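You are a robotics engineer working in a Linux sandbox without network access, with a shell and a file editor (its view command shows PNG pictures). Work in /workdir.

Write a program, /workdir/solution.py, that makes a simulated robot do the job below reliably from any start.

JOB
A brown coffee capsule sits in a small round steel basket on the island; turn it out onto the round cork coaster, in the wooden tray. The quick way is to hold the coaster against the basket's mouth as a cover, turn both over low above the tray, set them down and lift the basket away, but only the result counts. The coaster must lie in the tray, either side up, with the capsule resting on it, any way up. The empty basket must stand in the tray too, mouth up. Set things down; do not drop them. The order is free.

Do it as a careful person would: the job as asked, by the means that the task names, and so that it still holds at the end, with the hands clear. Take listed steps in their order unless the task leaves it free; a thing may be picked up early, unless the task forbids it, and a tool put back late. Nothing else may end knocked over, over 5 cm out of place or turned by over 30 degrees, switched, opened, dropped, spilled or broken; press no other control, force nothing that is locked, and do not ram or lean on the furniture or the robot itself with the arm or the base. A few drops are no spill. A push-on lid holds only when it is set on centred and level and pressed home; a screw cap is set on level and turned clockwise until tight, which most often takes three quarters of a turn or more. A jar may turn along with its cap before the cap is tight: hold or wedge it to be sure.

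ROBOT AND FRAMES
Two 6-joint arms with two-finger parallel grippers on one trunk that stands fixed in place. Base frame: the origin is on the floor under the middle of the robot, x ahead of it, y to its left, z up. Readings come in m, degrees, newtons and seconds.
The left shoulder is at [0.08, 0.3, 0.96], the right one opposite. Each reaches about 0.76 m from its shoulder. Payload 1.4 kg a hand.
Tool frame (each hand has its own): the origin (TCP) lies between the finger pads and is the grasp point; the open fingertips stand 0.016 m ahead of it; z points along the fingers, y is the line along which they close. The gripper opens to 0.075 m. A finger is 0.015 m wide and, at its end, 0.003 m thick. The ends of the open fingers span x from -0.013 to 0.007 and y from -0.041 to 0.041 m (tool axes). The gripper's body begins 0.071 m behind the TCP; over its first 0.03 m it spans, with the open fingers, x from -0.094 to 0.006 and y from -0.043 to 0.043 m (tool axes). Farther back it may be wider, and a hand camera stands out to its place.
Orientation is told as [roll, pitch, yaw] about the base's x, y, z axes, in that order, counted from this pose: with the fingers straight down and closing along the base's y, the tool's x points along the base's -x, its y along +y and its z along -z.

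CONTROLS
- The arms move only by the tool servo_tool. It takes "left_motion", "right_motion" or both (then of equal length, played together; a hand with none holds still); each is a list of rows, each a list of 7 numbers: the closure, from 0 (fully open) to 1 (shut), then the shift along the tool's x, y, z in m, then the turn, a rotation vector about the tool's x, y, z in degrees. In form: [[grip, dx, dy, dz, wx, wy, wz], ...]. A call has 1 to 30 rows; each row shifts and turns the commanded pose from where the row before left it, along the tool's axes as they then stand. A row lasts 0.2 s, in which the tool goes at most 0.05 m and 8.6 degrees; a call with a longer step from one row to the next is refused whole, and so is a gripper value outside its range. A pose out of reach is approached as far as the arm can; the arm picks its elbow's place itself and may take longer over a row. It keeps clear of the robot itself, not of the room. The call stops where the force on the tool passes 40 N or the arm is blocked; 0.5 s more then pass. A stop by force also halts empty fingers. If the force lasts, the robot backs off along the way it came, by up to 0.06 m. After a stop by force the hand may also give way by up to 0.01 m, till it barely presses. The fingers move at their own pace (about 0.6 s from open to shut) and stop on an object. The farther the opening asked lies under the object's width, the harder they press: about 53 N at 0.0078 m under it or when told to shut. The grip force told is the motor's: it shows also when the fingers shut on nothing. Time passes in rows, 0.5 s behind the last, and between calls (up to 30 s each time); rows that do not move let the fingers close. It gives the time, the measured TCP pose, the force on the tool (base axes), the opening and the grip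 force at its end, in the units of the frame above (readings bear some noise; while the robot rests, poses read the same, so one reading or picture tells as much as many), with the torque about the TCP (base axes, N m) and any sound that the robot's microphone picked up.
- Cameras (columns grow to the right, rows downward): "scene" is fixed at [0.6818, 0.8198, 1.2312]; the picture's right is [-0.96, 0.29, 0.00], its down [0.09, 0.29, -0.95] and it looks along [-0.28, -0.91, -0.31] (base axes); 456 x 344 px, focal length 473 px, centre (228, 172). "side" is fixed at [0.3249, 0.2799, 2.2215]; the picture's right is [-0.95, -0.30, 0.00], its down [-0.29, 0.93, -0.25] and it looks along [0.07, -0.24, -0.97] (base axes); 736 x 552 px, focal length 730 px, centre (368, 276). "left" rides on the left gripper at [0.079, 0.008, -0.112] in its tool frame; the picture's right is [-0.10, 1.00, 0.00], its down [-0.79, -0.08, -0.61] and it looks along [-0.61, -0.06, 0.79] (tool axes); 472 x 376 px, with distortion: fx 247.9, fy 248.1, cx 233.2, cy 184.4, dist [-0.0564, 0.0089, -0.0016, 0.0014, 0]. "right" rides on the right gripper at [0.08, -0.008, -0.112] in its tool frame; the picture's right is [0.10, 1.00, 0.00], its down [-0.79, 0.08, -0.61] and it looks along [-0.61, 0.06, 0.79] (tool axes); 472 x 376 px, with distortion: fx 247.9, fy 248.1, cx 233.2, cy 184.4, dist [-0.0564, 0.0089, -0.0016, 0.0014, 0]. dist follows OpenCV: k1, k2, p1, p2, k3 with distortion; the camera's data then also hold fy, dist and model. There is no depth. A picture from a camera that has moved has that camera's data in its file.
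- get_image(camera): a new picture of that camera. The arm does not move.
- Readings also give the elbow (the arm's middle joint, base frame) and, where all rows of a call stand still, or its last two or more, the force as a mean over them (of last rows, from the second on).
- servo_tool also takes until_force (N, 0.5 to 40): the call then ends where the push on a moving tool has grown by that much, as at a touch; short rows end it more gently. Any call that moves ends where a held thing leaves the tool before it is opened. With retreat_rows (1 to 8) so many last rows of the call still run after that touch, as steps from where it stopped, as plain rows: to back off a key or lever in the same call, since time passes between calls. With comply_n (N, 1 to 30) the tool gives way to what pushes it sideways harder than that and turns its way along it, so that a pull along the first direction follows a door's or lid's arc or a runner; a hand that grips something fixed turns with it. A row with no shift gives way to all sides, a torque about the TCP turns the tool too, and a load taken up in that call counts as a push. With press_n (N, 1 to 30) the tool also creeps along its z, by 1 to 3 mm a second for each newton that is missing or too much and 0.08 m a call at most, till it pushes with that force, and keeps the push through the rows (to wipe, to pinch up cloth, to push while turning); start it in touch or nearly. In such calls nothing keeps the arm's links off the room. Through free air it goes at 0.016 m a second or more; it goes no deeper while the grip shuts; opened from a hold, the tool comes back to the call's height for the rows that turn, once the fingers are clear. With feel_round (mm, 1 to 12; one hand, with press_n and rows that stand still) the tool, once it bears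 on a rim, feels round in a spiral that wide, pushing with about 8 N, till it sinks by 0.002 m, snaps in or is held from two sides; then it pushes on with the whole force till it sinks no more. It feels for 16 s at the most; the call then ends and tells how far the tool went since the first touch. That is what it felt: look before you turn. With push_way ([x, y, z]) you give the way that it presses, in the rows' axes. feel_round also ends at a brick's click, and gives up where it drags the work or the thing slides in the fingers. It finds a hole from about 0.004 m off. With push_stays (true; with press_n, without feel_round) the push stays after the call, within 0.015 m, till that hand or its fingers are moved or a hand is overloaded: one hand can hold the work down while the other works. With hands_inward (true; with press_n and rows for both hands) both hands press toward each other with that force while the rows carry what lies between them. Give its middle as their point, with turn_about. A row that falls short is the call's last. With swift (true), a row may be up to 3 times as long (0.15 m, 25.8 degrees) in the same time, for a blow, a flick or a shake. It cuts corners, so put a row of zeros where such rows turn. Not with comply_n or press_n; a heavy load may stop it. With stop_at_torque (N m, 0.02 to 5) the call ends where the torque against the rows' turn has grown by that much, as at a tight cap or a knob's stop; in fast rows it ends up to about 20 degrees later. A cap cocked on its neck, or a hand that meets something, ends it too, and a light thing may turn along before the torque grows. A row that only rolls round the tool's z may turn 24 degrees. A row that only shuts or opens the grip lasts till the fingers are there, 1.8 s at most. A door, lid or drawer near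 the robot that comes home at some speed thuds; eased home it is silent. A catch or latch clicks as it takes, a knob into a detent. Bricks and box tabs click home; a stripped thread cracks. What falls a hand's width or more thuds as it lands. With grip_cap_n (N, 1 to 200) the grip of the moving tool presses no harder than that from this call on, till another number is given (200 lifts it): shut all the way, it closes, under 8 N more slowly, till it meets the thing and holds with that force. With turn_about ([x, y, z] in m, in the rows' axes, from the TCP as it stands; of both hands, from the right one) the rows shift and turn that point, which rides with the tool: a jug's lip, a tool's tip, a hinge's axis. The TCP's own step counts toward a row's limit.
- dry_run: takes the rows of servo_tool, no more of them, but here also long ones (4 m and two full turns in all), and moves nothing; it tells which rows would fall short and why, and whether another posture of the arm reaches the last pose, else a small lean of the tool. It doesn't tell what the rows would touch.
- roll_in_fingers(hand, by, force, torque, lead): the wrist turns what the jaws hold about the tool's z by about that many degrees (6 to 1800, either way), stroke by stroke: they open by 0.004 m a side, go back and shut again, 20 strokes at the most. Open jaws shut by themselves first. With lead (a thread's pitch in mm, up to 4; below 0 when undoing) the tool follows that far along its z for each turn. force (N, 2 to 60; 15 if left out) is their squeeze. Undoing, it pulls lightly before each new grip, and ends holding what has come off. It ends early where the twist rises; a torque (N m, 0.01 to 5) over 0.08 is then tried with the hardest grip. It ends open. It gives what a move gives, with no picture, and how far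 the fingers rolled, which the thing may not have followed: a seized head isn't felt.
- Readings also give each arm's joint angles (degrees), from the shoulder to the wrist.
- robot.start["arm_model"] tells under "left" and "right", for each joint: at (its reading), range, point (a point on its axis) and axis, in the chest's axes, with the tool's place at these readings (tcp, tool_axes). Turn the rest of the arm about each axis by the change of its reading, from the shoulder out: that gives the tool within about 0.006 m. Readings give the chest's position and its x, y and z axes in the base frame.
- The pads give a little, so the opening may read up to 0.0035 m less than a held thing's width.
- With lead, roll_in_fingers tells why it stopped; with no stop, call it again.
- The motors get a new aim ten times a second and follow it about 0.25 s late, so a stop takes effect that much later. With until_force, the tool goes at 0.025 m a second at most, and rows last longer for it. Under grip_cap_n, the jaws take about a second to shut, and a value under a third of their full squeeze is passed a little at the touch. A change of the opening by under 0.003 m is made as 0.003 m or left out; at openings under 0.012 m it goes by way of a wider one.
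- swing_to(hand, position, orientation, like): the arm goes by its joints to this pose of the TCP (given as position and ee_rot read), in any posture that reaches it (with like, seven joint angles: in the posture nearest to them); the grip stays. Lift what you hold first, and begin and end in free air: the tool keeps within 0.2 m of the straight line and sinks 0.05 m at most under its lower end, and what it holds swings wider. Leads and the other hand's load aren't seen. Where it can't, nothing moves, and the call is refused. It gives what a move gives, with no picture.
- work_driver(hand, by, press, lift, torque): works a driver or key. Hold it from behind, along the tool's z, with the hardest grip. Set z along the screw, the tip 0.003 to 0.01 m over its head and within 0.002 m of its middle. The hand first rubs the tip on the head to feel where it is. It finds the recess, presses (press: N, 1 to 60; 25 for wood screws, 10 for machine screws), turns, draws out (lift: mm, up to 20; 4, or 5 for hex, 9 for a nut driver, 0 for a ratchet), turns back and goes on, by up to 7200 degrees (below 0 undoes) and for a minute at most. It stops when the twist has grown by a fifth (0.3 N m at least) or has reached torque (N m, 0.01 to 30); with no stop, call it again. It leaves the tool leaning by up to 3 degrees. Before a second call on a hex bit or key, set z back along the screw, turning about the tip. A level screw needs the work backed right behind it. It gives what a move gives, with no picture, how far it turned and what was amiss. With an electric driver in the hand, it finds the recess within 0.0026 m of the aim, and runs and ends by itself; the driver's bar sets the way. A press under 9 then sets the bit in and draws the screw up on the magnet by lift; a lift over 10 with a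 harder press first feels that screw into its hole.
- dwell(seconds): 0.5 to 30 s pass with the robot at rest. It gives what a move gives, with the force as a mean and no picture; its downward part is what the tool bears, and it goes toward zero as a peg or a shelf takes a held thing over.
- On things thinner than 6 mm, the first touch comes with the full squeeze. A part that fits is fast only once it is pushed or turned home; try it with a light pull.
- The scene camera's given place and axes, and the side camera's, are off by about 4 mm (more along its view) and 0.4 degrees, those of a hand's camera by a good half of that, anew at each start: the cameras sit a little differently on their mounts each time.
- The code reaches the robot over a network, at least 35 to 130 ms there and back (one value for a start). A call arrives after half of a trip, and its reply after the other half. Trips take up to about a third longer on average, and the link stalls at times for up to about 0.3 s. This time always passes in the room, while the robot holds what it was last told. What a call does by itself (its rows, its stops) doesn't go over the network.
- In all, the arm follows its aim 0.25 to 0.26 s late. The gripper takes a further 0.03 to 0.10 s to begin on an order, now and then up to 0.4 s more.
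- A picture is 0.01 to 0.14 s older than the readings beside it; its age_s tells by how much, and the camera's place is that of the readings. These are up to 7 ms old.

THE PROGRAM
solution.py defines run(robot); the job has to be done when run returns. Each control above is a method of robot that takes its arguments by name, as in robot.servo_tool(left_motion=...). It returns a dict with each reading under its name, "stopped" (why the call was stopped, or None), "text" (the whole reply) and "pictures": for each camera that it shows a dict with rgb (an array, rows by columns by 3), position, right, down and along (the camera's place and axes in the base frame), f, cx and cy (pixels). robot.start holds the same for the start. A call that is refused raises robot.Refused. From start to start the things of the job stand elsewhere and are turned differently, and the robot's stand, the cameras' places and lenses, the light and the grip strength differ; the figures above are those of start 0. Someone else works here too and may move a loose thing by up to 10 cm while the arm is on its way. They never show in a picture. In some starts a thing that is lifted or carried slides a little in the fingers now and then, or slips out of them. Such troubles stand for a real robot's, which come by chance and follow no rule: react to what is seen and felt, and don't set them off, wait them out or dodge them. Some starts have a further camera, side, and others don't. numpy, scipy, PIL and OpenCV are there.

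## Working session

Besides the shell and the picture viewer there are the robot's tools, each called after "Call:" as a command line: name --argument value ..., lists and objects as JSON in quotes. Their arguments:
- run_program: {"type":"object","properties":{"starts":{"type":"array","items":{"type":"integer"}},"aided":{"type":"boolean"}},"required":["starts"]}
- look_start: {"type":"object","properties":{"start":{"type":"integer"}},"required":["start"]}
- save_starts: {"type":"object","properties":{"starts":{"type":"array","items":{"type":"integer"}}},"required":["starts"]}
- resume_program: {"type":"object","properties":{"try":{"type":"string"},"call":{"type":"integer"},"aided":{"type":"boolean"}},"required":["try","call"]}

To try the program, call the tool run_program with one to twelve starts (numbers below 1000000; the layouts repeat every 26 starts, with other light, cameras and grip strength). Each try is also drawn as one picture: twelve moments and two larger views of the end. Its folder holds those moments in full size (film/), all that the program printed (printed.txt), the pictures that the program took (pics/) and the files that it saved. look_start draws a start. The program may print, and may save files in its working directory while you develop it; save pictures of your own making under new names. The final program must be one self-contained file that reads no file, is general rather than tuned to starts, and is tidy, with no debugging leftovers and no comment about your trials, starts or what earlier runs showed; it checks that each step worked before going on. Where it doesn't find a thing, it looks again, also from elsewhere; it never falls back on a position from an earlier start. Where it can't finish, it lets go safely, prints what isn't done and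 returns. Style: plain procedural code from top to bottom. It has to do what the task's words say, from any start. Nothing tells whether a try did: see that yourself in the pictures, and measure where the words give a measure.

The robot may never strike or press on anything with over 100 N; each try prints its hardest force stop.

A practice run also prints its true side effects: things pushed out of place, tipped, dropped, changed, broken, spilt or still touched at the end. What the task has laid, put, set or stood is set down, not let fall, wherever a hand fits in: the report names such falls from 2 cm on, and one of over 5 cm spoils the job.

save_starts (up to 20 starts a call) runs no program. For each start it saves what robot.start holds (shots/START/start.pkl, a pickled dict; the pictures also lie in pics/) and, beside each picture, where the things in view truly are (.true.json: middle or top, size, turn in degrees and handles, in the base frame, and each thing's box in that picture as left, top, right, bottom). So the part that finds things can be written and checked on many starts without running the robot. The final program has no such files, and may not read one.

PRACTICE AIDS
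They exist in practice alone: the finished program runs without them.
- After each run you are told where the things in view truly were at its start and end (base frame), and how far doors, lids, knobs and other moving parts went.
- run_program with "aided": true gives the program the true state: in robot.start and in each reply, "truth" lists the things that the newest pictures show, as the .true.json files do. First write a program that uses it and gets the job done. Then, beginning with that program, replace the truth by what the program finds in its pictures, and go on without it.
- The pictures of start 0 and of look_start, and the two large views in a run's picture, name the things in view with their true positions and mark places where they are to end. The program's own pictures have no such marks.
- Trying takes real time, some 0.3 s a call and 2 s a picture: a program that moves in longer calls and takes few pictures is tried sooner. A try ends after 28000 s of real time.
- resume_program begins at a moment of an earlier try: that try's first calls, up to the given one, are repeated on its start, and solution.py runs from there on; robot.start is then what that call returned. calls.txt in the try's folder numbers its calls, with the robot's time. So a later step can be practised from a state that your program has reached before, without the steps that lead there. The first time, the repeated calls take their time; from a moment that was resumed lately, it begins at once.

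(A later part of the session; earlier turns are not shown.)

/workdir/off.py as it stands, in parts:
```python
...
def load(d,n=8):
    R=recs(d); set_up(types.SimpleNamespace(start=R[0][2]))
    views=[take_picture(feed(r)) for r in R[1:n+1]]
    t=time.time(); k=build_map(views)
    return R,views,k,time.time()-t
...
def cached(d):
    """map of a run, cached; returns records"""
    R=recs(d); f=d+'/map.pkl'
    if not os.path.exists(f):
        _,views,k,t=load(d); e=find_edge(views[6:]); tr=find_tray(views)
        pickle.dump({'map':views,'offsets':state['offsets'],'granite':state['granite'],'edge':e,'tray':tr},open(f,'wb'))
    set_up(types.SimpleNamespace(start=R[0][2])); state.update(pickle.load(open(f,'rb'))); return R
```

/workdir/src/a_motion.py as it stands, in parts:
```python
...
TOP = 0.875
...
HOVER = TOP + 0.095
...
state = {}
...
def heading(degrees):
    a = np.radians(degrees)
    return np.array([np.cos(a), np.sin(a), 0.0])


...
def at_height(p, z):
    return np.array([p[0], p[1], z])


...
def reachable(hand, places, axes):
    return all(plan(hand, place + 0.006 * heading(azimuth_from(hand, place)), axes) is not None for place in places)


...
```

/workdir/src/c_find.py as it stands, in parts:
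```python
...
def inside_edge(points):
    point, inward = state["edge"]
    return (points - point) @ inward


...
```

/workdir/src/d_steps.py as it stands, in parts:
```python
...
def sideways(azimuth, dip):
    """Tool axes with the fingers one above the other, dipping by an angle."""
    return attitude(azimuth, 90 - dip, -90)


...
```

```bash
cd /workdir; cat src/d_steps.py; cat src/zdbg.py; cat b.sh
```

```text
# ---------------------------------------------------------------- looking round

def rise(hand, height=HOVER):
    gap = height - true_pose(hand)[0][2]
    return gap < 0.01 or nudge(hand, (height - true_aim(hand)[0][2]) * UP)


def park(hand):
    place = np.array([0.24, SIDE[hand] * 0.52, 1.04])
    if apart(true_pose(hand)[0], place) > 0.04:
        rise(hand)
        travel(hand, place, attitude(SIDE[hand] * 45, 20))


def go(hand, place, axes):
    """Bring an empty hand to a pose above the things, with the other hand out of its way."""
    park("left" if hand == "right" else "right")
    if not rise(hand):
        return False
    if state["grip"][hand] > 0:
        set_opening(hand, OPENING)
    return travel(hand, place, axes)


def over(target, axes):
    """A place above the things from which the hand's camera shows a target in front of the fingertips."""
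    return target - axes[:, 2] * max(0.08, (HOVER - target[2]) / -axes[2, 2]) - 0.015 * axes[:, 0]


def look_from(hand, place, axes):
    return [look(hand)] if go(hand, place, axes) else []


def look_at(target):
    """A picture of a place, by the hand that gets the steepest view of it."""
    target = at_height(target, TRAY_FLOOR + 0.015)
    for lean in range(5, 46, 5):
        for hand in sorted(SIDE, key=lambda h: abs(azimuth_from(h, target))):
            axes = attitude(azimuth_from(hand, target), lean)
            if reachable(hand, [over(target, axes)], axes):
                return look_from(hand, over(target, axes), axes)
    return []


def survey_poses(hand, higher=0.0):
    side = SIDE[hand]
    return [(np.array([x, side * y, 1.05 + higher]), attitude(-side * azimuth, lean, side * spin)) for x, y, azimuth, lean, spin
            in ((0.36, 0.33, 0, 14, 0), (0.38, 0.08, 20, 18, 0), (0.45, 0.16, 20, 26, 70), (0.45, 0.38, -5, 20, 90))]


def survey(higher):
    """Map the island from both hands and find its edge, the tray and the things."""
    views = []
    for hand in SIDE:
        rise(hand, 1.0)
    for hand in SIDE:
        views += [take_picture(hand) for pose in survey_poses(hand, higher) if travel(hand, *pose)]
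        park(hand)
    build_map(views)
    state["edge"] = find_edge([view for view in views if view["hand"] == "right" and view["place"][0] > 0.35])
    state["tray"] = find_tray(views)
    if state["edge"] is None or state["tray"] is None:
        return False
    state["at"].update(basket=find_basket(views), coaster=find_coaster(views), capsule=None)
    return True


def locate(thing):
    """Look for a thing where it was last seen, and else all over the tray and the island."""
    finder, last, found = FINDERS[thing], state["at"][thing], None
    if last is not None:
        found = finder(look_at(last), last)
        if found is not None and apart(found, last) > 0.05:
            found = finder(look_at(found), found)
    for hand in sorted(SIDE, key=lambda h: last is not None and SIDE[h] * last[1] < 0):
        if found is None:
            views = [view for pose in survey_poses(hand) for view in look_from(hand, *pose)]
            if hand == "left":
                state["tray"] = find_tray(views) or state["tray"]
            found = finder(views)
            if found is not None:
                found = finder(look_at(found), found)
    state["at"][thing] = found
    DEBUG_found(thing)
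    return found


def still_there(hand, thing, within):
    """Look at a thing as the hand is about to take it, and note its place. False if it is not where it was."""
    last = state["at"][thing]
    found = FINDERS[thing]([look(hand)], last)
    DEBUG("still", thing, None if found is None else found - last)
    if found is not None:
        state["at"][thing] = found
    DEBUG_found(thing)
    return found is not None and apart(found, last) < within


def tray_spots(wanted, margin, clearance, others):
    """Places on the tray's floor that keep off its walls and off other things, the nearest to a wanted one first."""
    spots = level_grid(state["tray"][0] - 0.2, state["tray"][0] + 0.2, 0.005, TRAY_FLOOR).reshape(-1, 3)
    free = inside_tray(spots) > margin
    for other in others:
        if state["at"][other] is not None:
            free &= distance_from(spots, state["at"][other]) > clearance
    return sorted(spots[free], key=lambda spot: apart(spot, wanted))


# ---------------------------------------------------------------- taking and leaving

def come_over(hand, thing, axes, offset, opening):
    """Bring the tool just above its place at a thing, looking twice on the way. That place, or None."""
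    if not (go(hand, over(state["at"][thing] + 0.015 * UP, axes), axes) and still_there(hand, thing, 0.025)):
        return None
    above = state["at"][thing] + offset + 0.033 * UP
    if not (move(hand, above, axes, opening=opening) and still_there(hand, thing, 0.012)):
        return None
    settle(hand, state["at"][thing] + offset + 0.033 * UP, 0.002)
    return state["at"][thing] + offset


def grasp(hand, thing, axes, offset, opening, force):
    """Lower the open fingers round a thing and shut them. False if they do not hold it."""
    place = come_over(hand, thing, axes, offset, opening)
    if place is None or not (move(hand, place, axes, step=0.008) and settle(hand, place)):
        return False
    DEBUG_snap(hand, thing + " around")
    set_opening(hand, 0.0, grip_cap_n=force)
    DEBUG_snap(hand, thing + " gripped")
    return holding(hand)


def holding(hand):
    return state["grip"][hand] == 1 and width(hand) > 0.0009


def carry(hand, thing, axes, goal, goal_axes, height):
    """Lift the tool to a height and take it across to above a goal."""
    return (move(hand, at_height(true_pose(hand)[0], height + 0.006), axes, step=0.008) and DEBUG_snap(hand, thing + " lifted")
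            and move(hand, at_height(goal, height), goal_axes, step=0.015) and DEBUG_snap(hand, thing + " carried"))


def lower(hand, goal, axes):
    """Bring the tool right above a goal and nearly down to it."""
    above = at_height(goal, true_aim(hand)[0][2])
    return move(hand, above, axes, step=0.015) and move(hand, goal + 0.008 * UP, axes, step=0.008)


def let_go(hand, thing, opening):
    """Set down what the fingers hold, open them and draw them up."""
    if state["grip"][hand] == 1:
        state["at"][thing] = true_pose(hand)[0]
    if holding(hand):
        touch_down(hand, TOP + 0.015)
    DEBUG_snap(hand, thing + " down")
    set_opening(hand, max(opening, width(hand)))
    rise(hand)


# ---------------------------------------------------------------- the basket

def wall_grip(azimuth, lean):
    """The tool's axes, and its offset from the basket, with the fingers astride the wall left of the azimuth."""
    axes = turn(np.radians(-BASKET_SLOPE) * heading(azimuth)) @ attitude(azimuth, lean)
    tip = (BASKET_R - 0.0035) * heading(azimuth + 90) + 0.006 * np.sin(np.radians(lean)) * heading(azimuth)
    return axes, tip + 0.011 * UP - axes @ TIP


def plan_basket(foot, spot):
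    """The hand and its grips for taking the basket between two lugs and for setting it on a spot."""
    for lean in range(10, 46, 5):
        for hand in ("right", "left"):
            grips = wall_grip(-SIDE[hand] * 45, lean), wall_grip(azimuth_from(hand, spot), lean)
            if all(reachable(hand, [place + offset + z * UP for z in (-0.01, 0.07)], axes)
                   for place, (axes, offset) in zip((foot, spot), grips)):
                return hand, grips
    return None


def carry_basket():
    spot = tray_spots(np.array([0.0, -0.4, 0.0]), 0.068, 0.12, ["coaster"])[0]
    way = plan_basket(state["at"]["basket"], spot)
    if way is None:
        return
    hand, ((axes, offset), (goal_axes, goal_offset)) = way
    if (grasp(hand, "basket", axes, offset, 0.024, 200)
            and carry(hand, "basket", axes, spot + goal_offset, goal_axes, TRAY_RIM + 0.016 + offset[2])):
        lower(hand, spot + goal_offset, goal_axes)
    let_go(hand, "basket", 0.024)
    state["at"]["capsule"] = state["at"]["basket"]


# ---------------------------------------------------------------- the coaster

def plan_pull(hand, foot, goal):
    """The tool's axes, the fingertips' place from the coaster's middle and the goal of a pull, or None.

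    The fingertips go behind the rim; where they can't, they press on the top for a short pull."""
    way = heading(bearing(goal - foot))
    for tips, end in ((-0.055 * way, goal), (0.02 * way + COASTER_H * UP, foot + 0.06 * way)):
        if inside_tray(foot + tips) < -0.045 and (end is goal or inside_edge(end) > 0.04):
            for lean in (20, 30, 10, 40, 0, 45):
                axes = attitude(bearing(-way), lean)
                if reachable(hand, [p + tips - axes @ TIP + z * UP for p in (foot, end) for z in (0, 0.08)], axes):
                    return axes, tips, end
    return None


def pull_coaster(goal):
    """Draw the coaster over the island toward a place with two fingertips, the last part by sight."""
    hand, way = "right", heading(bearing(goal - state["at"]["coaster"]))
    pull = plan_pull(hand, state["at"]["coaster"], goal)
    if pull is None:
        return False
    axes, tips, goal = pull
    on_top = tips[2] > 0
    first = come_over(hand, "coaster", axes, tips - axes @ TIP, 0.025 if on_top else 0.049)
    if (first is not None and move(hand, first + 0.005 * UP, axes, step=0.008) and touch_down(hand, first[2])
            and still_there(hand, "coaster", 0.012)):
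        DEBUG("pull", on_top)
        press = 0.012 if on_top else 0.0
        distance = max((goal - state["at"]["coaster"]) @ way, 0.0)
        pulled = nudge(hand, -press * UP) and nudge(hand, (distance + 0.004) * way, step=0.008)
        state["at"]["coaster"] = state["at"]["coaster"] + (distance - 0.012) * way
        for _ in range(5):
            if not (pulled and still_there(hand, "coaster", 0.03)):
                break
            distance = (goal - state["at"]["coaster"]) @ way
            DEBUG("left", distance)
            pulled = distance > 0.002 and nudge(hand, 0.85 * distance * way, step=0.004)
        lag = true_pose(hand)[0] - true_aim(hand)[0]
        nudge(hand, at_height(lag, 0.004 + press) - (0.0 if on_top else 0.008) * way, step=0.01)
    return rise(hand)


def coaster_to_edge():
    """Draw the coaster partly over the island's edge, where the left hand can take it by its faces."""
    for _ in range(6):
        foot = state["at"]["coaster"]
        if foot is None or inside_tray(foot) > 0:
            return False
        goal = np.array([foot[0], np.clip(foot[1], -0.215, -0.135), TOP])
        aside = apart(goal, foot) > 0.03
        if not aside and inside_edge(foot) < 0.017:
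            return True
        goal = goal if aside else foot
        if not pull_coaster(goal + ((0.06 if aside else 0.011) - inside_edge(goal)) * state["edge"][1]):
            return False
        locate("coaster")
    return False


def sideways(azimuth, dip):
    """Tool axes with the fingers one above the other, dipping by an angle."""
    return attitude(azimuth, 90 - dip, -90)


def lower_tip(axes, opening):
    return axes @ (TIP - [0, np.sign(axes[2, 1]) * opening / 2, 0])


def sight_coaster(hand):
    """The coaster's place as the hand sees it from close by, its distance taken from its size."""
    view, foot = take_picture(hand), state["at"]["coaster"]
    place_view(view, error_at(hand, joint_angles(hand)))
    ray = (foot - view["place"]) / norm(foot - view["place"])
    level = heading(bearing(ray) + 90)
    seen, score = fit_outline([view], "wood", foot, circle(COASTER_R), (0, COASTER_H),
                              0.018 * np.array([level, np.cross(ray, level), 1.5 * ray]))
    DEBUG("sight", seen - foot, score)
    return seen if score > 0.4 and norm(seen - foot) < 0.028 else None


def pinch_coaster(hand, azimuth):
    """Take the coaster's overhang by its faces. How far its middle then lies beyond the fingertips, or None."""
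    foot, inward, dip, opening, under = state["at"]["coaster"], state["edge"][1], 20, 0.045, 0.014
    ahead, axes = heading(azimuth), sideways(azimuth, dip)
    short = (inside_edge(foot) + 0.004 + 0.0075 * abs(np.cross(ahead, inward)[2])) / (ahead @ inward)
    place = foot - short * ahead - under * UP - lower_tip(axes, opening)
    start = place - 0.04 * ahead
    if not (go(hand, at_height(foot + [0.0, 0.12, 0.0], 1.02), attitude(azimuth, 45, -45))
            and travel(hand, at_height(start, HOVER), axes) and move(hand, start + under * UP, axes, opening=opening)):
        return None
    seen = sight_coaster(hand)
    if seen is None:
        return None
    state["rest"][hand][:3] += foot - seen
    if move(hand, start, axes, step=0.008) and move(hand, place, axes, step=0.006):
        settle(hand, place)
    missing = place - true_pose(hand)[0]
    DEBUG("missing", missing)
    if norm(missing) > 0.01:
        nudge(hand, -0.05 * ahead, step=0.01)
        return None
    if missing @ ahead > 0.003:
        nudge(hand, (true_pose(hand)[0] - true_aim(hand)[0]) @ ahead * ahead, step=0.005)
        short += missing @ ahead
    DEBUG_snap(hand, "coaster around")
    scoop = under + (COASTER_R + short) * np.sin(np.radians(dip)) - (opening - COASTER_H) / 2 * np.cos(np.radians(dip))
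    nudge(hand, (scoop + 0.011) * UP, step=0.005)
    nudge(hand, 0.003 * UP, step=0.0005, opening=0.0, grip_cap_n=200)
    set_opening(hand, 0.0)
    DEBUG_snap(hand, "coaster gripped")
    return short if holding(hand) else None


def lay_coaster(hand, azimuth, short):
    """Carry the pinched coaster into the tray, lay its far rim on the floor and draw the fingers from under it."""
    def hold(far_rim, toward, tilt):
        return far_rim - sideways(toward, tilt) @ (TIP + (COASTER_R + short) * UP), sideways(toward, tilt)

    spot = tray_spots(state["tray"][0] + [0.02, 0.05, 0.0], 0.075, 0.13, ["basket"])[0]
    toward, crossing = azimuth_from(hand, spot), TRAY_RIM + 0.02
    inboard = state["at"]["coaster"] + 0.11 * state["edge"][1] + [0.0, 0.02, 0.0]
    far_rim = spot + COASTER_R * heading(toward)
    if (move(hand, *hold(at_height(inboard, TOP + 0.022), azimuth, 26), step=0.015) and DEBUG_snap(hand, "coaster inboard")
            and move(hand, *hold(at_height(inboard, crossing + 0.005), azimuth, 26), step=0.015)
            and move(hand, *hold(at_height(far_rim, crossing), toward, 28), step=0.025) and DEBUG_snap(hand, "coaster carried")
            and move(hand, *hold(far_rim + 0.002 * UP, toward, 36), step=0.008) and DEBUG_snap(hand, "coaster laid")):
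        state["at"]["coaster"] = spot
        ahead, axes = heading(toward), sideways(toward, 45)
        set_opening(hand, 0.02)
        move(hand, spot - (short + 0.003) * ahead + 0.004 * UP - lower_tip(axes, 0.04), axes, opening=0.04, step=0.005)
        nudge(hand, -0.035 * ahead, step=0.005)


def carry_coaster():
    if not coaster_to_edge():
        return
    hand, foot = "left", state["at"]["coaster"]
    azimuths = [a for a in (-30, -35, -40, -45) if reachable(
        hand, [at_height(foot - back * heading(a), z) for back, z in ((0.02, TOP), (0.08, TOP), (0.08, HOVER))],
        sideways(a, 20))]
    short = pinch_coaster(hand, azimuths[0]) if azimuths else None
    if short is not None:
        lay_coaster(hand, azimuths[0], short)
    let_go(hand, "coaster", 0.04)


# ---------------------------------------------------------------- the capsule

def plan_capsule(hand, foot, goal):
    """The tool's axes for taking the capsule, with the fingers clear of the basket's wall, and for setting it down."""
    toward, basket = azimuth_from(hand, foot), state["at"]["basket"]
    off_centre = 0.007 < apart(foot, basket) < BASKET_R
    twist = (bearing(foot - basket) - toward + 90) % 180 - 90 if off_centre else 0.0
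    for share in (1.0, 0.6, 0.0):
        for lean in range(10, 46, 5):
            axes = attitude(toward + share * twist, lean), attitude(azimuth_from(hand, goal), lean)
            if all(reachable(hand, [p + z * UP for z in (0.015, 0.08)], a) for p, a in zip((foot, goal), axes)):
                return axes
    return None


def carry_capsule():
    hand, foot = "left", state["at"]["capsule"]
    way = plan_capsule(hand, foot, state["at"]["coaster"])
    if way is None:
        return
    (axes, offset), (goal_axes, goal_offset) = ((a, 0.016 * UP - a @ (TIP - 0.007 * UP)) for a in way)
    goal_offset = goal_offset + COASTER_H * UP
    opening = 0.04 if apart(foot, state["at"]["basket"]) < 0.08 else 0.055
    height = (TRAY_FLOOR + BASKET_H if inside_tray(foot) > 0 else TRAY_RIM) + 0.012 + offset[2]
    if (grasp(hand, "capsule", axes, offset, opening, 6)
            and carry(hand, "capsule", axes, state["at"]["coaster"] + goal_offset, goal_axes, height)):
        still_there(hand, "coaster", 0.0)
        lower(hand, state["at"]["coaster"] + goal_offset, goal_axes)
    let_go(hand, "capsule", 0.044)


# ---------------------------------------------------------------- the job

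STEPS = {"basket": carry_basket, "coaster": carry_coaster, "capsule": carry_capsule}
GOALS = {"basket": "stand in the tray", "coaster": "lie in the tray", "capsule": "rest on the coaster"}


def is_done(thing):
    foot, coaster = state["at"][thing], state["at"]["coaster"]
    if thing == "capsule":
        return foot is not None and coaster is not None and apart(foot, coaster) < 0.025
    return foot is not None and inside_tray(foot) > 0.03


def achieve(thing):
    """Look where a thing is and carry it, again and again, till it is seen in its place."""
    locate(thing)
    for _ in range(5):
        if state["at"][thing] is None or is_done(thing):
            break
        DEBUG("carry", thing)
        STEPS[thing]()
        locate(thing)
    return is_done(thing)


def run(robot):
    set_up(robot)
    DEBUG_start()
    undone = list(STEPS)
    if survey(0.0) or survey(0.03):
        for _ in range(2):
            undone = list(STEPS)
            while undone and achieve(undone[0]):
                undone.pop(0)
    for hand in SIDE:
        park(hand)
    for thing in undone:
        print(f"Not done: the {thing} was not seen to {GOALS[thing]}.")


import pickle, time
np.set_printoptions(precision=4,suppress=True,linewidth=170)
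DBG={'n':0,'T':{},'lines':[],'snaps':True}
NAMES={'basket':'moka basket','coaster':'cork coaster','capsule':'coffee capsule'}
def LOG(*a):
    with open('log.txt','a') as f: print(*a,file=f)
def DEBUG_move(h):
    r=state['reading']; p,R=true_pose(h); cp,cR=true_aim(h)
    LOG(f"     {h[0]} t={r['time_s']:.1f} p={p} lag={((p-cp)*1000).round(1)} w={r[h+'_width']} gf={r[h+'_gripper_force']} {(r['stopped'] or '')[:200]}")
    extra=[l for l in r['text'].split('\n') if not l.startswith(('time_s','left_','right_','chest','left joints','right joints','stopped'))]
    if extra: LOG('  TEXT',extra)
    if r['stopped'] or extra: print('t=%.0f'%r['time_s'],(r['stopped'] or '')[:90],str(extra)[:90])
def DEBUG_pic(c,r,tag=''):
    DBG['n']+=1
    pickle.dump((tag,c,r,state['reading'],{k:state.get(k) for k in ('at','edge','tray','rest')}),open('p%03d.pkl'%DBG['n'],'wb'))
    for t in r.get('truth',[]):
        o=DBG['T'].get(t['name'])
        if o and 'centre' in t and t['name']=='wooden tray' and norm(np.array(o['centre'])-t['centre'])>.004: LOG('TRAY MOVED',o['centre'],t['centre']); print('TRAY MOVED',o['centre'],t['centre'])
    DBG['T'].update({t['name']+('T' if 'top' in t else ''):t for t in r.get('truth',[])}); LOG('  PIC',DBG['n']-1,c,tag)
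def DEBUG_start(): DEBUG_pic('start',state['robot'].start)
def DEBUG_true(thing):
    t=DBG['T'].get(NAMES[thing]); return '' if t is None else f"true {t['centre']} yaw {t['yaw']} tilt {t['tilt']}"
def DEBUG_snap(h,tag):
    if DBG['snaps'] and DBG['T']:
        DEBUG_pic(h,state['robot'].get_image(camera=h),tag); LOG('SNAP',tag,'w',width(h),DEBUG_true(tag.split()[0]))
    return True
def DEBUG_found(thing): LOG('FOUND',thing,state['at'][thing],DEBUG_true(thing))
def DEBUG(*a):
    if a[0]=='carry': print(a[1],end=' ')
    LOG(' D',*[np.round(x,4) if isinstance(x,(float,np.ndarray,np.floating)) else x for x in a])
cat src/[a-y]_*.py src/zdbg.py > solution.py; python3 -m pyflakes solution.py 2>/dev/null; python3 -c "import ast;ast.parse(open('solution.py').read())"
```

```bash
cd /workdir; cat off.py; cat t22.py; cat sm.py; cat lg.sh; ls runs | tail -30
```

```text
# offline harness: replays saved pictures through the program's own functions
import pickle,glob,types,time,os,sys
for f in sorted(glob.glob('src/[a-y]_*.py')): exec(open(f).read())
np.set_printoptions(precision=4,suppress=True,linewidth=170)
def DEBUG_pic(*a,**k): pass
def DEBUG_move(*a): pass
def DEBUG(*a): pass
DEBUG_found=DEBUG_start=DEBUG
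def recs(d): return [pickle.load(open(f,'rb')) for f in sorted(glob.glob(d+'/p[0-9]*.pkl'))]
def feed(rec):
    state['reading']=rec[3]; state['robot']=types.SimpleNamespace(get_image=lambda camera:rec[2]); return rec[1]
def truth(rec): return {t['name']+('T' if 'top' in t else ''):t for t in rec[2].get('truth',[])}
def load(d,n=8):
    R=recs(d); set_up(types.SimpleNamespace(start=R[0][2]))
    views=[take_picture(feed(r)) for r in R[1:n+1]]
    t=time.time(); k=build_map(views)
    return R,views,k,time.time()-t
def tile(ims,n,out):
    ims=list(ims)
    while len(ims)%n: ims.append(ims[0]*0)
    cv2.imwrite(out,np.vstack([np.hstack(ims[i:i+n]) for i in range(0,len(ims),n)]))
def draw(im,v,pts,col=(0,255,0),sc=1,closed=True):
    p=project(v,pts)
    if p.min()>-900: cv2.polylines(im,[(((p+.5)*sc-.5)*16).astype(np.int32)],closed,col,1,cv2.LINE_AA,4)
def circ(c,r,z,n=60):
    a=np.linspace(0,2*np.pi,n,endpoint=False); return np.c_[c[0]+r*np.cos(a),c[1]+r*np.sin(a),np.full(n,z)]
def cached(d):
    """map of a run, cached; returns records"""
    R=recs(d); f=d+'/map.pkl'
    if not os.path.exists(f):
        _,views,k,t=load(d); e=find_edge(views[6:]); tr=find_tray(views)
        pickle.dump({'map':views,'offsets':state['offsets'],'granite':state['granite'],'edge':e,'tray':tr},open(f,'wb'))
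    set_up(types.SimpleNamespace(start=R[0][2])); state.update(pickle.load(open(f,'rb'))); return R
exec(open('off.py').read())
def look2(hand,windows):
    view = take_picture(hand)
    expected = expected_error(hand, view["jacobian"])
    place_view(view, expected); ms=[]
    for within in windows:
        find_marks(view)
        links = [(other, match_marks(view, other, within)) for other in state["map"]]
        def residuals(x):
            place_view(view, expected + x * POSE_SPREAD)
            return np.concatenate([x] + [0.7 * misfit(view, other, pairs) for other, pairs in links if len(pairs)])
        residuals(least_squares(residuals, (view["error"]-expected)/POSE_SPREAD, max_nfev=25).x); ms.append(sum(len(p) for _,p in links))
    return view,ms,(view['error']-expected)*[1e3,1e3,1e3,57,57,57]
d,hand=sys.argv[1:3]
R=cached('runs/'+d); seen=[]
for i,r in enumerate(R):
    if i<9 or r[0] or r[1]!=hand: continue
    feed(r); q=np.degrees(joint_angles(hand))
    if any(norm(q-s)<3 for s in seen): continue
    seen.append(q); t=time.time()
    v,m1,e1=look2(hand,[.025]); v,m2,e2=look2(hand,[.1,.02])
    print(i,q.round().astype(int),'camz %.2f'%(v['place'][2]-TOP),m1,m2,e2.round(1),'d',(e2-e1).round(0)[:3])
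# python3 sm.py 'run globs' : one line per run with the events
import sys,re,glob,numpy as np
for d in sorted(sum([glob.glob('runs/'+p) for p in sys.argv[1].split()],[])):
    ev=[]; last={}; pulled=False; prev=''
    for l in open(d+'/log.txt'):
        m=re.search(r'true \[([^\]]*)\] yaw (\S+) tilt (\S+)',l); w=l.split()
        if l.startswith(' D carry'): ev.append('|'+w[2])
        if 'TEXT' in l or 'TRAY' in l: ev.append(l.strip()[:80])
        if re.match(r'     [lr] t=',l) and l.split('gf=')[1].split()[1:]: ev.append('STOP '+' '.join(l.split('gf=')[1].split()[1:])[:70])
        if l.startswith(' D still') and 'None' in l: ev.append('lost')
        if l.startswith(' D pull'): pulled=True; ev.append('pull'+('TOP' if 'True' in l else ''))
        if l.startswith(' D left'): ev[-1]+=' %.0f'%(float(w[-1])*1e3); pulled=True
        if l.startswith(' D sight'): ev.append('sight %s'%w[-1][:4])
        if l.startswith('FOUND') and w[2]=='None': ev.append('NONE '+w[1])
        if m:
            th=w[1]; p=np.array(eval(m.group(1)))
            if l.startswith('SNAP'):
                if w[2]=='behind': pulled=True; ev.append('pull')
                if w[2]=='around' and th=='coaster': ev.append('x%.0f'%(((p[0]-.31+.01)%.05-.01)*1e3))
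                if w[2]=='gripped': ev.append('grip w%.1f d%.0f'%(float(w[4])*1e3,np.linalg.norm((p-last[th])[:2])*1e3))
                if w[2] in('lifted','carried','inboard','laid','down'):
                    ex={'basket':0,'capsule':0,'coaster':{'inboard':27,'carried':29,'laid':36,'down':0}.get(w[2],0)}[th]
                    if abs(float(m.group(3))-ex)>4: ev.append('%s tilt %s'%(w[2],m.group(3)))
            elif th in last and np.linalg.norm((p-last[th])[:2])>.015 and not pulled and not(th=='capsule' and last[th][1]<0): ev.append('MOVED %s %s'%(th,(p-last[th])[:2].round(3)))
            if l.startswith('FOUND') and not prev.startswith(' D still'): pulled=False
            last[th]=p
        prev=l
    print(d[5:],'; '.join(ev))
grep -v -e '^     [lr] t=' -e '^  PIC' -e ' -9.0' -e 'basket fits' runs/$1/log.txt
012_start0
012_start2
012_start4
012_start5
012_start7
012_start9
013_start11
013_start14
013_start17
013_start18
013_start20
013_start21
013_start22
013_start23
013_start24
013_start32
013_start34
013_start36
014_start20
014_start40
014_start41
014_start42
014_start43
014_start44
014_start45
014_start46
014_start47
014_start48
014_start49
014_start50
```

```bash
cd /workdir; cat t19.py; cat show.py; grep -n -A22 "D sight" runs/014_start41/log.txt | head -90
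```

```text
# python3 t19.py run:idx ... : the close sight of the coaster: prior (red), fit (green), and the wood shade
exec(open('off.py').read())
L=[]
def DEBUG(*a): L.append(a)
ims=[]
for a in sys.argv[2:]:
    d,idx=a.split(':'); R=cached('runs/'+d)
    for i in map(int,idx.split(',')):
        r=R[i]; feed(r); state.update(r[4]); state['rest']={h:np.zeros(6) for h in SIDE}; h=r[1]
        v=take_picture(h); place_view(v,error_at(h,joint_angles(h))); foot=state['at']['coaster']; L.clear(); sight_coaster(h); seen=foot+L[0][1]
        im=v['rgb'][...,::-1].copy()
        for z in(0,.007): draw(im,v,circ(foot,.042,foot[2]+z),(0,0,255)); draw(im,v,circ(seen,.042,seen[2]+z))
        e,n=state['edge']; t=np.cross(UP,n); p=foot-inside_edge(foot)*n; draw(im,v,np.array([p+s*t+(seen-foot) for s in np.linspace(-.05,.15,20)]),(255,255,0),closed=False)
        cv2.putText(im,'%s %d %s %.2f'%(d,i,(L[0][1]*1e3).round(),L[0][2]),(3,272),0,.45,(0,255,0),1); ims.append(im[:280])
tile(ims,int(sys.argv[1]),'v/t.png')
# python3 show.py ncols run:idx,idx ...
import sys,pickle,cv2,numpy as np
ims=[]
for a in sys.argv[2:]:
    d,idx=a.split(':')
    for i in idx.split(','):
        r=pickle.load(open('runs/%s/p%03d.pkl'%(d,int(i)+1),'rb')); im=r[2]['pictures'][r[1]]['rgb'][:280,:,::-1].copy()
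        cv2.putText(im,'%s %s %s'%(d,i,r[0]),(3,272),0,.5,(0,255,0),1); ims.append(im)
n=int(sys.argv[1])
while len(ims)%n: ims.append(ims[0]*0)
cv2.imwrite('v/t.png',np.vstack([np.hstack(ims[i:i+n]) for i in range(0,len(ims),n)]))
142: D sight [ 0.0136 -0.0067  0.0019] 0.6191
143-     l t=115.3 p=[ 0.2672 -0.1537  0.8887] lag=[-1.2  2.3  1.5] w=0.0449 gf=0.1 
144-     l t=117.3 p=[ 0.2846 -0.1748  0.8869] lag=[-18.5   1.2  -0.4] w=0.0449 gf=0.0 
145-     l t=118.3 p=[ 0.2857 -0.1798  0.8847] lag=[-28.6  -3.9  -3. ] w=0.0449 gf=0.0 
146-     l t=119.1 p=[ 0.2859 -0.1801  0.8849] lag=[-28.5  -8.1  -5.2] w=0.0449 gf=0.0 
147-     l t=119.9 p=[ 0.2859 -0.1799  0.8851] lag=[-28.5 -11.9  -7.1] w=0.0449 gf=0.4 
148- D missing [0.0165 0.0049 0.0025]
149-     l t=121.5 p=[ 0.2716 -0.1439  0.8853] lag=[ 1.1 -0.4 -7.2] w=0.0449 gf=0.0 
150-  PIC 27 left coaster down
151-SNAP coaster down w 0.0449 true [0.319, -0.194, 0.878] yaw 46.0 tilt 0
152-     l t=122.5 p=[ 0.2716 -0.1438  0.8853] lag=[ 1.1 -0.4 -7.3] w=0.0449 gf=0.0 
153-     l t=123.9 p=[ 0.2717 -0.1417  0.9627] lag=[ 1.3  1.8 -7.5] w=0.0449 gf=0.1 
154-     l t=129.3 p=[0.2395 0.5198 1.0346] lag=[-0.  -0.9 -4.4] w=0.0449 gf=0.0 
155-     r t=132.0 p=[ 0.3338 -0.1827  0.9803] lag=[-1.3  0.4  0.7] w=0.0745 gf=0.0 
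156-  PIC 28 right 
157- D coaster island [ 0.3255 -0.188   0.882 ] 0.9222 0.4086
158-FOUND coaster [ 0.3275 -0.1856  0.875 ] true [0.319, -0.194, 0.878] yaw 46.0 tilt 0
159- D carry coaster
160-     r t=135.1 p=[ 0.2394 -0.5198  1.037 ] lag=[-0.6  0.6 -2.4] w=0.0745 gf=0.1 
161-     l t=136.2 p=[0.2388 0.5206 1.0359] lag=[-0.7 -0.1 -3. ] w=0.075 gf=0.1 
162-     l t=140.6 p=[ 0.3276 -0.0656  1.025 ] lag=[-1.   0.4  6.1] w=0.075 gf=0.0 
163-     l t=142.8 p=[ 0.2683 -0.1562  0.9734] lag=[-0.1 -0.5  3.7] w=0.075 gf=0.0 
164-     l t=144.2 p=[ 0.2679 -0.1577  0.9061] lag=[-0.6 -1.8  4.8] w=0.0449 gf=0.1 
--
166: D sight [ 0.0151 -0.0062  0.0023] 0.6223
167-     l t=145.6 p=[ 0.2673 -0.1536  0.8882] lag=[-1.   1.8  1. ] w=0.0449 gf=0.1 
168-     l t=147.6 p=[ 0.2829 -0.174   0.8863] lag=[-20.1   1.5  -1. ] w=0.0449 gf=0.4 
169-     l t=148.7 p=[ 0.2843 -0.1792  0.8841] lag=[-30.1  -3.5  -4.1] w=0.0449 gf=0.3 
170-     l t=149.5 p=[ 0.2845 -0.1795  0.8845] lag=[-29.9  -7.6  -6.5] w=0.0449 gf=0.0 
171-     l t=150.3 p=[ 0.2845 -0.1793  0.8849] lag=[-29.9 -11.4  -8.6] w=0.0449 gf=1.1 
172- D missing [0.0179 0.0048 0.0027]
173-     l t=151.9 p=[ 0.2718 -0.1436  0.8864] lag=[ 1.3 -0.1 -7.4] w=0.0449 gf=0.0 
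174-  PIC 30 left coaster down
175-SNAP coaster down w 0.0449 true [0.319, -0.194, 0.878] yaw 46.0 tilt 0
176-     l t=152.8 p=[ 0.2718 -0.1434  0.8862] lag=[ 1.3 -0.  -7.6] w=0.0449 gf=0.2 
177-     l t=154.3 p=[ 0.2717 -0.1427  0.9618] lag=[ 1.2  0.8 -8.4] w=0.0449 gf=0.1 
178-     l t=159.7 p=[0.2415 0.522  1.0353] lag=[ 2.1  1.2 -3.6] w=0.0449 gf=0.2 
179-     r t=162.3 p=[ 0.3331 -0.1824  0.9805] lag=[-2.   0.2  0.9] w=0.0745 gf=0.0 
180-  PIC 31 right 
181- D coaster island [ 0.3255 -0.1876  0.882 ] 0.923 0.4141
182-FOUND coaster [ 0.3275 -0.1855  0.875 ] true [0.319, -0.194, 0.878] yaw 46.0 tilt 0
183- D carry coaster
184-     r t=165.5 p=[ 0.2396 -0.5196  1.0367] lag=[-0.4  0.8 -2.7] w=0.0745 gf=0.1 
185-     l t=166.7 p=[0.2409 0.5217 1.0356] lag=[ 1.5  0.9 -3.3] w=0.0747 gf=0.0 
186-     l t=171.3 p=[ 0.3272 -0.0657  1.0235] lag=[-1.3  0.3  4.6] w=0.0747 gf=0.0 
187-     l t=173.6 p=[ 0.2694 -0.1558  0.9747] lag=[1. 0. 5.] w=0.0747 gf=0.1 
188-     l t=175.0 p=[ 0.2686 -0.1569  0.9061] lag=[ 0.2 -1.   4.8] w=0.0453 gf=0.1 
--
190: D sight [ 0.0023 -0.0079  0.0055] 0.5848
191-     l t=176.3 p=[ 0.2675 -0.1541  0.8884] lag=[-1.   1.7  1. ] w=0.0453 gf=0.1 
192-     l t=178.3 p=[ 0.2943 -0.1744  0.8903] lag=[-9.   1.5  2.9] w=0.0453 gf=0.1 
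193-     l t=179.3 p=[ 0.2951 -0.1761  0.8885] lag=[-14.7  -0.2   3.3] w=0.0453 gf=0.3 
194-     l t=180.1 p=[ 0.2957 -0.1767  0.8869] lag=[-18.7  -2.1   2.5] w=0.0453 gf=0.3 
195-     l t=180.9 p=[ 0.2957 -0.1768  0.8869] lag=[-18.6  -4.    2. ] w=0.0453 gf=0.1 
196- D missing [0.0067 0.0023 0.0007]
197-     l t=182.2 p=[ 0.2942 -0.1739  0.8875] lag=[-8.  -7.9  2.6] w=0.0453 gf=0.1 
198-  PIC 33 left coaster around
199-SNAP coaster around w 0.0453 true [0.319, -0.194, 0.878] yaw 46.0 tilt 0
200-     l t=184.1 p=[ 0.2946 -0.1667  0.9016] lag=[ -7.2  -1.3 -13.4] w=0.0453 gf=0.5 
201-     l t=191.3 p=[ 0.2989 -0.1659  0.9111] lag=[-3.  -0.3 -6.9] w=0.0069 gf=6.1 
202-     l t=192.1 p=[ 0.2989 -0.1659  0.9112] lag=[-3.  -0.3 -6.8] w=0.0069 gf=6.4 
203-  PIC 34 left coaster gripped
204-SNAP coaster gripped w 0.0069 true [0.327, -0.197, 0.893] yaw 43.0 tilt 21
205-     l t=194.0 p=[ 0.371  -0.1269  0.9217] lag=[ -1.7   0.8 -11.1] w=0.0069 gf=5.8 
206-  PIC 35 left coaster inboard
207-SNAP coaster inboard w 0.0069 true [0.398, -0.159, 0.902] yaw 45.0 tilt 27
208-     l t=195.3 p=[ 0.3722 -0.1262  0.9652] lag=[ -0.5   1.5 -10.6] w=0.0069 gf=6.4 
209-     l t=199.8 p=[0.403  0.3155 0.9694] lag=[-1.1 -1.7 -3.5] w=0.0069 gf=6.3 
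210-  PIC 36 left coaster carried
211-SNAP coaster carried w 0.0069 true [0.448, 0.293, 0.953] yaw 78.0 tilt 29
212-     l t=201.7 p=[0.4096 0.3177 0.9334] lag=[-0.6  0.1 -0.1] w=0.0069 gf=6.2 
```

```bash
cd /workdir; cat > t23.py <<'E'
exec(open('off.py').read())
for d in ('014_start43','014_start44','014_start41'):
    R=cached('runs/'+d); print(d,state['edge'],np.degrees(state['offsets']['left']).round(1))
    for y in np.arange(-.30,-.05,.02):
        foot=np.array([.3,y,TOP]); foot=foot+(0.0135-inside_edge(foot))*state['edge'][1]
        ok=[a for a in range(-15,-70,-5) if reachable('left',[at_height(foot - back * heading(a), z) for back, z in ((0.02, TOP), (0.08, TOP), (0.08, HOVER))],sideways(a, 20))]
        print(' ',foot.round(3),ok)
E
python3 t23.py; python3 - <<'E'
import json,glob
for s in range(26):
    f=glob.glob('/workdir/shots/%d/pics/*scene.true.json'%s)
    if not f: continue
    T=json.load(open(f[0])); T=T if isinstance(T,list) else T.get('things',T)
    print(s,[(t['name'][:6],t.get('centre')) for t in T if t['name'] in('cork coaster','moka basket','wooden tray') and 'centre' in t])
E
```

```text
014_start43 (array([ 0.3615, -0.2105,  0.    ]), array([0.9998, 0.018 , 0.    ])) [-0.4  0.2 -0.2  3.2  1.2  0.6]
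  [ 0.377 -0.299  0.875] [-25, -30, -35, -40, -45, -50, -55, -60, -65]
  [ 0.376 -0.279  0.875] [-25, -30, -35, -40, -45, -50, -55, -60, -65]
  [ 0.376 -0.259  0.875] [-25, -30, -35, -40, -45, -50, -55, -60, -65]
  [ 0.376 -0.239  0.875] [-20, -25, -30, -35, -40, -45, -50, -55, -60, -65]
  [ 0.375 -0.219  0.875] [-20, -25, -30, -35, -40, -45, -50, -55, -60, -65]
  [ 0.375 -0.199  0.875] [-20, -25, -30, -35, -40, -45, -50, -55, -60, -65]
  [ 0.374 -0.179  0.875] [-20, -25, -30, -35, -40, -45, -50, -55, -60, -65]
  [ 0.374 -0.159  0.875] [-20, -25, -30, -35, -40, -45, -50, -55, -60, -65]
  [ 0.374 -0.139  0.875] [-20, -25, -30, -35, -40, -45, -50, -55, -60, -65]
  [ 0.373 -0.119  0.875] [-20, -25, -30, -35, -40, -45, -50, -55, -60, -65]
  [ 0.373 -0.099  0.875] [-20, -25, -30, -35, -40, -45, -50, -55, -60, -65]
  [ 0.373 -0.079  0.875] [-15, -20, -25, -30, -35, -40, -45, -50, -55, -60, -65]
  [ 0.372 -0.059  0.875] [-15, -20, -25, -30, -35, -40, -45, -50, -55, -60, -65]
014_start44 (array([ 0.3705, -0.2105,  0.    ]), array([0.9982, 0.06  , 0.    ])) [-2.4  0.8  0.4  5.1 -1.3  1.5]
  [ 0.389 -0.295  0.875] [-20, -25, -30, -35, -40, -45, -50, -55, -60, -65]
  [ 0.388 -0.275  0.875] [-20, -25, -30, -35, -40, -45, -50, -55, -60, -65]
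  [ 0.387 -0.255  0.875] [-20, -25, -30, -35, -40, -45, -50, -55, -60, -65]
  [ 0.385 -0.235  0.875] [-20, -25, -30, -35, -40, -45, -50, -55, -60, -65]
  [ 0.384 -0.215  0.875] [-20, -25, -30, -35, -40, -45, -50, -55, -60, -65]
  [ 0.383 -0.195  0.875] [-20, -25, -30, -35, -40, -45, -50, -55, -60, -65]
  [ 0.382 -0.175  0.875] [-20, -25, -30, -35, -40, -45, -50, -55, -60, -65]
  [ 0.381 -0.155  0.875] [-20, -25, -30, -35, -40, -45, -50, -55, -60, -65]
  [ 0.38  -0.135  0.875] [-20, -25, -30, -35, -40, -45, -50, -55, -60, -65]
  [ 0.378 -0.115  0.875] [-15, -20, -25, -30, -35, -40, -45, -50, -55, -60, -65]
  [ 0.377 -0.095  0.875] [-15, -20, -25, -30, -35, -40, -45, -50, -55, -60, -65]
  [ 0.376 -0.075  0.875] [-15, -20, -25, -30, -35, -40, -45, -50, -55, -60, -65]
  [ 0.375 -0.056  0.875] [-15, -20, -25, -30, -35, -40, -45, -50, -55, -60, -65]
014_start41 (array([ 0.3195, -0.2105,  0.    ]), array([0.9994, 0.036 , 0.    ])) [-1.4  0.1 -0.2  4.1 -1.  -0.4]
  [ 0.336 -0.299  0.875] [-30, -35, -40, -45, -50, -55, -60, -65]
  [ 0.335 -0.279  0.875] [-25, -30, -35, -40, -45, -50, -55, -60, -65]
  [ 0.335 -0.259  0.875] [-25, -30, -35, -40, -45, -50, -55, -60, -65]
  [ 0.334 -0.239  0.875] [-25, -30, -35, -40, -45, -50, -55, -60, -65]
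  [ 0.333 -0.219  0.875] [-25, -30, -35, -40, -45, -50, -55, -60, -65]
  [ 0.333 -0.199  0.875] [-25, -30, -35, -40, -45, -50, -55, -60, -65]
  [ 0.332 -0.179  0.875] [-25, -30, -35, -40, -45, -50, -55, -60, -65]
  [ 0.331 -0.159  0.875] [-25, -30, -35, -40, -45, -50, -55, -60, -65]
  [ 0.33  -0.139  0.875] [-25, -30, -35, -40, -45, -50, -55, -60, -65]
  [ 0.33  -0.119  0.875] [-25, -30, -35, -40, -45, -50, -55, -60, -65]
  [ 0.329 -0.099  0.875] [-25, -30, -35, -40, -45, -50, -55, -60, -65]
  [ 0.328 -0.079  0.875] [-25, -30, -35, -40, -45, -50, -55, -60, -65]
  [ 0.328 -0.059  0.875] [-25, -30, -35, -40, -45, -50, -55, -60, -65]
0 [('cork c', [0.541, -0.309, 0.878]), ('moka b', [0.56, -0.12, 0.888]), ('wooden', [0.52, 0.199, 0.895])]
1 [('cork c', [0.466, -0.143, 0.878]), ('moka b', [0.51, -0.02, 0.888]), ('wooden', [0.475, 0.305, 0.895])]
2 [('cork c', [0.504, -0.192, 0.878]), ('moka b', [0.51, -0.02, 0.888]), ('wooden', [0.51, 0.3, 0.895])]
3 [('cork c', [0.438, -0.258, 0.878]), ('moka b', [0.51, -0.07, 0.888]), ('wooden', [0.51, 0.25, 0.895])]
4 [('cork c', [0.518, -0.184, 0.878]), ('moka b', [0.51, -0.02, 0.888]), ('wooden', [0.48, 0.287, 0.895])]
5 [('cork c', [0.468, -0.233, 0.878]), ('moka b', [0.51, -0.07, 0.888]), ('wooden', [0.479, 0.241, 0.895])]
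6 [('cork c', [0.485, -0.188, 0.878]), ('moka b', [0.46, -0.07, 0.888]), ('wooden', [0.429, 0.196, 0.895])]
7 [('cork c', [0.477, -0.194, 0.878]), ('moka b', [0.56, -0.02, 0.888]), ('wooden', [0.529, 0.242, 0.895])]
8 [('cork c', [0.515, -0.183, 0.878]), ('moka b', [0.56, -0.02, 0.888]), ('wooden', [0.526, 0.31, 0.895])]
9 [('cork c', [0.476, -0.304, 0.878]), ('moka b', [0.51, -0.12, 0.888]), ('wooden', [0.51, 0.2, 0.895])]
10 [('cork c', [0.425, -0.244, 0.878]), ('moka b', [0.51, -0.07, 0.888]), ('wooden', [0.488, 0.229, 0.895])]
11 [('cork c', [0.454, -0.22, 0.878]), ('moka b', [0.46, -0.07, 0.888]), ('wooden', [0.427, 0.263, 0.895])]
12 [('cork c', [0.592, -0.217, 0.878]), ('moka b', [0.51, -0.07, 0.888]), ('wooden', [0.51, 0.25, 0.895])]
13 [('cork c', [0.505, -0.284, 0.878]), ('moka b', [0.46, -0.12, 0.888]), ('wooden', [0.46, 0.2, 0.895])]
14 [('cork c', [0.474, -0.228, 0.878]), ('moka b', [0.51, -0.07, 0.888]), ('wooden', [0.51, 0.25, 0.895])]
15 [('cork c', [0.392, -0.191, 0.878]), ('moka b', [0.46, -0.02, 0.888]), ('wooden', [0.425, 0.26, 0.895])]
16 [('cork c', [0.585, -0.251, 0.878]), ('moka b', [0.56, -0.07, 0.888]), ('wooden', [0.517, 0.229, 0.895])]
17 [('cork c', [0.475, -0.242, 0.878]), ('moka b', [0.51, -0.07, 0.888]), ('wooden', [0.51, 0.25, 0.895])]
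18 [('cork c', [0.584, -0.231, 0.878]), ('moka b', [0.51, -0.07, 0.888]), ('wooden', [0.49, 0.216, 0.895])]
19 [('cork c', [0.377, -0.232, 0.878]), ('moka b', [0.46, -0.07, 0.888]), ('wooden', [0.453, 0.215, 0.895])]
20 [('cork c', [0.57, -0.274, 0.878]), ('moka b', [0.51, -0.12, 0.888]), ('wooden', [0.51, 0.2, 0.895])]
21 [('cork c', [0.479, -0.194, 0.878]), ('moka b', [0.51, -0.07, 0.888]), ('wooden', [0.482, 0.222, 0.895])]
22 [('cork c', [0.547, -0.254, 0.878]), ('moka b', [0.51, -0.07, 0.888]), ('wooden', [0.489, 0.27, 0.895])]
23 [('cork c', [0.491, -0.211, 0.878]), ('moka b', [0.51, -0.07, 0.888]), ('wooden', [0.476, 0.261, 0.895])]
24 [('cork c', [0.559, -0.223, 0.878]), ('moka b', [0.51, -0.07, 0.888]), ('wooden', [0.482, 0.259, 0.895])]
25 [('cork c', [0.43, -0.274, 0.878]), ('moka b', [0.51, -0.12, 0.888]), ('wooden', [0.51, 0.2, 0.895])]
```

```bash
cd /workdir; sh lg.sh 014_start43 | head -90; python3 sm.py '014_start43'
```

```text
 D edge 0.0791 0.3635 -0.018
 D tray [0.495 0.255 0.905] 0.6428 0
 D basket tray [0.592 0.138 0.911] -0.0668
 D basket island [ 0.512  -0.064   0.8885] 1.0141
 D coaster island [ 0.476 -0.236  0.882] 0.9114 0.5627
 D basket island [ 0.516  -0.067   0.8885] 1.0103
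FOUND basket [ 0.5092 -0.0646  0.875 ] true [0.51, -0.07, 0.888] yaw -90.0 tilt 0
 D carry basket
 D basket island [ 0.5072 -0.0506  0.8885] 0.9332
 D still basket [0.001  0.0003 0.    ]
FOUND basket [ 0.5102 -0.0643  0.875 ] true [0.51, -0.07, 0.888] yaw -90.0 tilt 0
 D basket island [ 0.5042 -0.0423  0.8885] 0.9105
 D still basket [-0.0006  0.0003  0.    ]
FOUND basket [ 0.5096 -0.064   0.875 ] true [0.51, -0.07, 0.888] yaw -90.0 tilt 0
SNAP basket around w 0.0241 true [0.51, -0.07, 0.888] yaw -90.0 tilt 0
SNAP basket gripped w 0.0069 true [0.514, -0.067, 0.889] yaw -96.0 tilt 0
SNAP basket lifted w 0.0067 true [0.514, -0.067, 0.951] yaw -95.0 tilt 1
SNAP basket carried w 0.0067 true [0.45, 0.161, 0.941] yaw -70.0 tilt 2
SNAP basket down w 0.0067 true [0.454, 0.16, 0.898] yaw -70.0 tilt 0
 D basket tray [0.4457 0.1686 0.911 ] 0.5618
FOUND basket [0.4468 0.1696 0.884 ] true [0.453, 0.16, 0.897] yaw -70.0 tilt 0
 D coaster island [ 0.4758 -0.235   0.882 ] 0.9381 0.5866
FOUND coaster [ 0.4777 -0.237   0.875 ] true [0.475, -0.242, 0.878] yaw 40.0 tilt 0
 D carry coaster
 D coaster island [ 0.4757 -0.237   0.882 ] 0.9683 0.6254
 D still coaster [ 0.0004 -0.0003  0.    ]
FOUND coaster [ 0.4781 -0.2373  0.875 ] true [0.475, -0.242, 0.878] yaw 40.0 tilt 0
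 D coaster island [ 0.4761 -0.2373  0.882 ] 0.9553 0.5901
 D still coaster [-0.     -0.0006  0.    ]
FOUND coaster [ 0.4781 -0.2378  0.875 ] true [0.475, -0.242, 0.878] yaw 40.0 tilt 0
 D coaster island [ 0.4761 -0.2378  0.882 ] 0.95 0.5011
 D still coaster [-0.0013 -0.0009  0.    ]
FOUND coaster [ 0.4768 -0.2387  0.875 ] true [0.475, -0.242, 0.878] yaw 40.0 tilt 0
 D pull False
 D coaster island [ 0.391  -0.2464  0.882 ] 0.9806 0.5102
 D still coaster [ 0.0084 -0.005   0.    ]
FOUND coaster [ 0.3935 -0.2454  0.875 ] true [0.39, -0.248, 0.878] yaw 44.0 tilt 0
 D left 0.0203
 D coaster island [ 0.3735 -0.2454  0.882 ] 0.9073 0.5377
 D still coaster [-0.0182 -0.0007  0.    ]
FOUND coaster [ 0.3753 -0.2461  0.875 ] true [0.372, -0.248, 0.878] yaw 44.0 tilt 0
 D left 0.0021
 D coaster island [ 0.3713 -0.2461  0.882 ] 0.9136 0.5346
 D still coaster [-0.0016 -0.0003  0.    ]
FOUND coaster [ 0.3737 -0.2464  0.875 ] true [0.37, -0.248, 0.878] yaw 44.0 tilt 0
 D left 0.0006
 D coaster island [ 0.3697 -0.2464  0.882 ] 0.9163 0.5225
FOUND coaster [ 0.3706 -0.2457  0.875 ] true [0.368, -0.249, 0.878] yaw 44.0 tilt 0
 D coaster island [ 0.3706 -0.2457  0.882 ] 0.9089 0.527
FOUND coaster [ 0.372  -0.2461  0.875 ] true [0.368, -0.249, 0.878] yaw 44.0 tilt 0
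 D carry coaster
 D coaster island [ 0.37   -0.2461  0.882 ] 0.9083 0.5366
FOUND coaster [ 0.3712 -0.2457  0.875 ] true [0.368, -0.249, 0.878] yaw 44.0 tilt 0
 D carry coaster
 D coaster island [ 0.3692 -0.2477  0.882 ] 0.9071 0.5379
FOUND coaster [ 0.3715 -0.2459  0.875 ] true [0.368, -0.249, 0.878] yaw 44.0 tilt 0
 D carry coaster
 D coaster island [ 0.3695 -0.2459  0.882 ] 0.9066 0.5418
FOUND coaster [ 0.3715 -0.2459  0.875 ] true [0.368, -0.249, 0.878] yaw 44.0 tilt 0
 D carry coaster
 D coaster island [ 0.3695 -0.2459  0.882 ] 0.9087 0.5351
FOUND coaster [ 0.3713 -0.2458  0.875 ] true [0.368, -0.249, 0.878] yaw 44.0 tilt 0
 D basket tray [0.4468 0.1696 0.911 ] 0.6017
FOUND basket [0.4457 0.1683 0.884 ] true [0.453, 0.16, 0.897] yaw -70.0 tilt 0
 D coaster island [ 0.3693 -0.2478  0.882 ] 0.9132 0.5357
FOUND coaster [ 0.371  -0.2457  0.875 ] true [0.368, -0.249, 0.878] yaw 44.0 tilt 0
 D carry coaster
 D coaster island [ 0.369  -0.2477  0.882 ] 0.9097 0.5367
FOUND coaster [ 0.371  -0.2457  0.875 ] true [0.368, -0.249, 0.878] yaw 44.0 tilt 0
 D carry coaster
 D coaster island [ 0.369  -0.2477  0.882 ] 0.9119 0.5487
FOUND coaster [ 0.3714 -0.246   0.875 ] true [0.368, -0.249, 0.878] yaw 44.0 tilt 0
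 D carry coaster
 D coaster island [ 0.3694 -0.246   0.882 ] 0.9096 0.5426
FOUND coaster [ 0.3715 -0.246   0.875 ] true [0.368, -0.249, 0.878] yaw 44.0 tilt 0
 D carry coaster
 D coaster island [ 0.3695 -0.248   0.882 ] 0.9121 0.5404
FOUND coaster [ 0.3711 -0.2458  0.875 ] true [0.368, -0.249, 0.878] yaw 44.0 tilt 0
 D carry coaster
 D coaster island [ 0.3691 -0.2478  0.882 ] 0.9108 0.537
FOUND coaster [ 0.3714 -0.246   0.875 ] true [0.368, -0.249, 0.878] yaw 44.0 tilt 0
014_start43 |basket; grip w6.9 d5; |coaster; pull 20 2 1; |coaster; |coaster; |coaster; |coaster; |coaster; |coaster; |coaster; |coaster; |coaster
```

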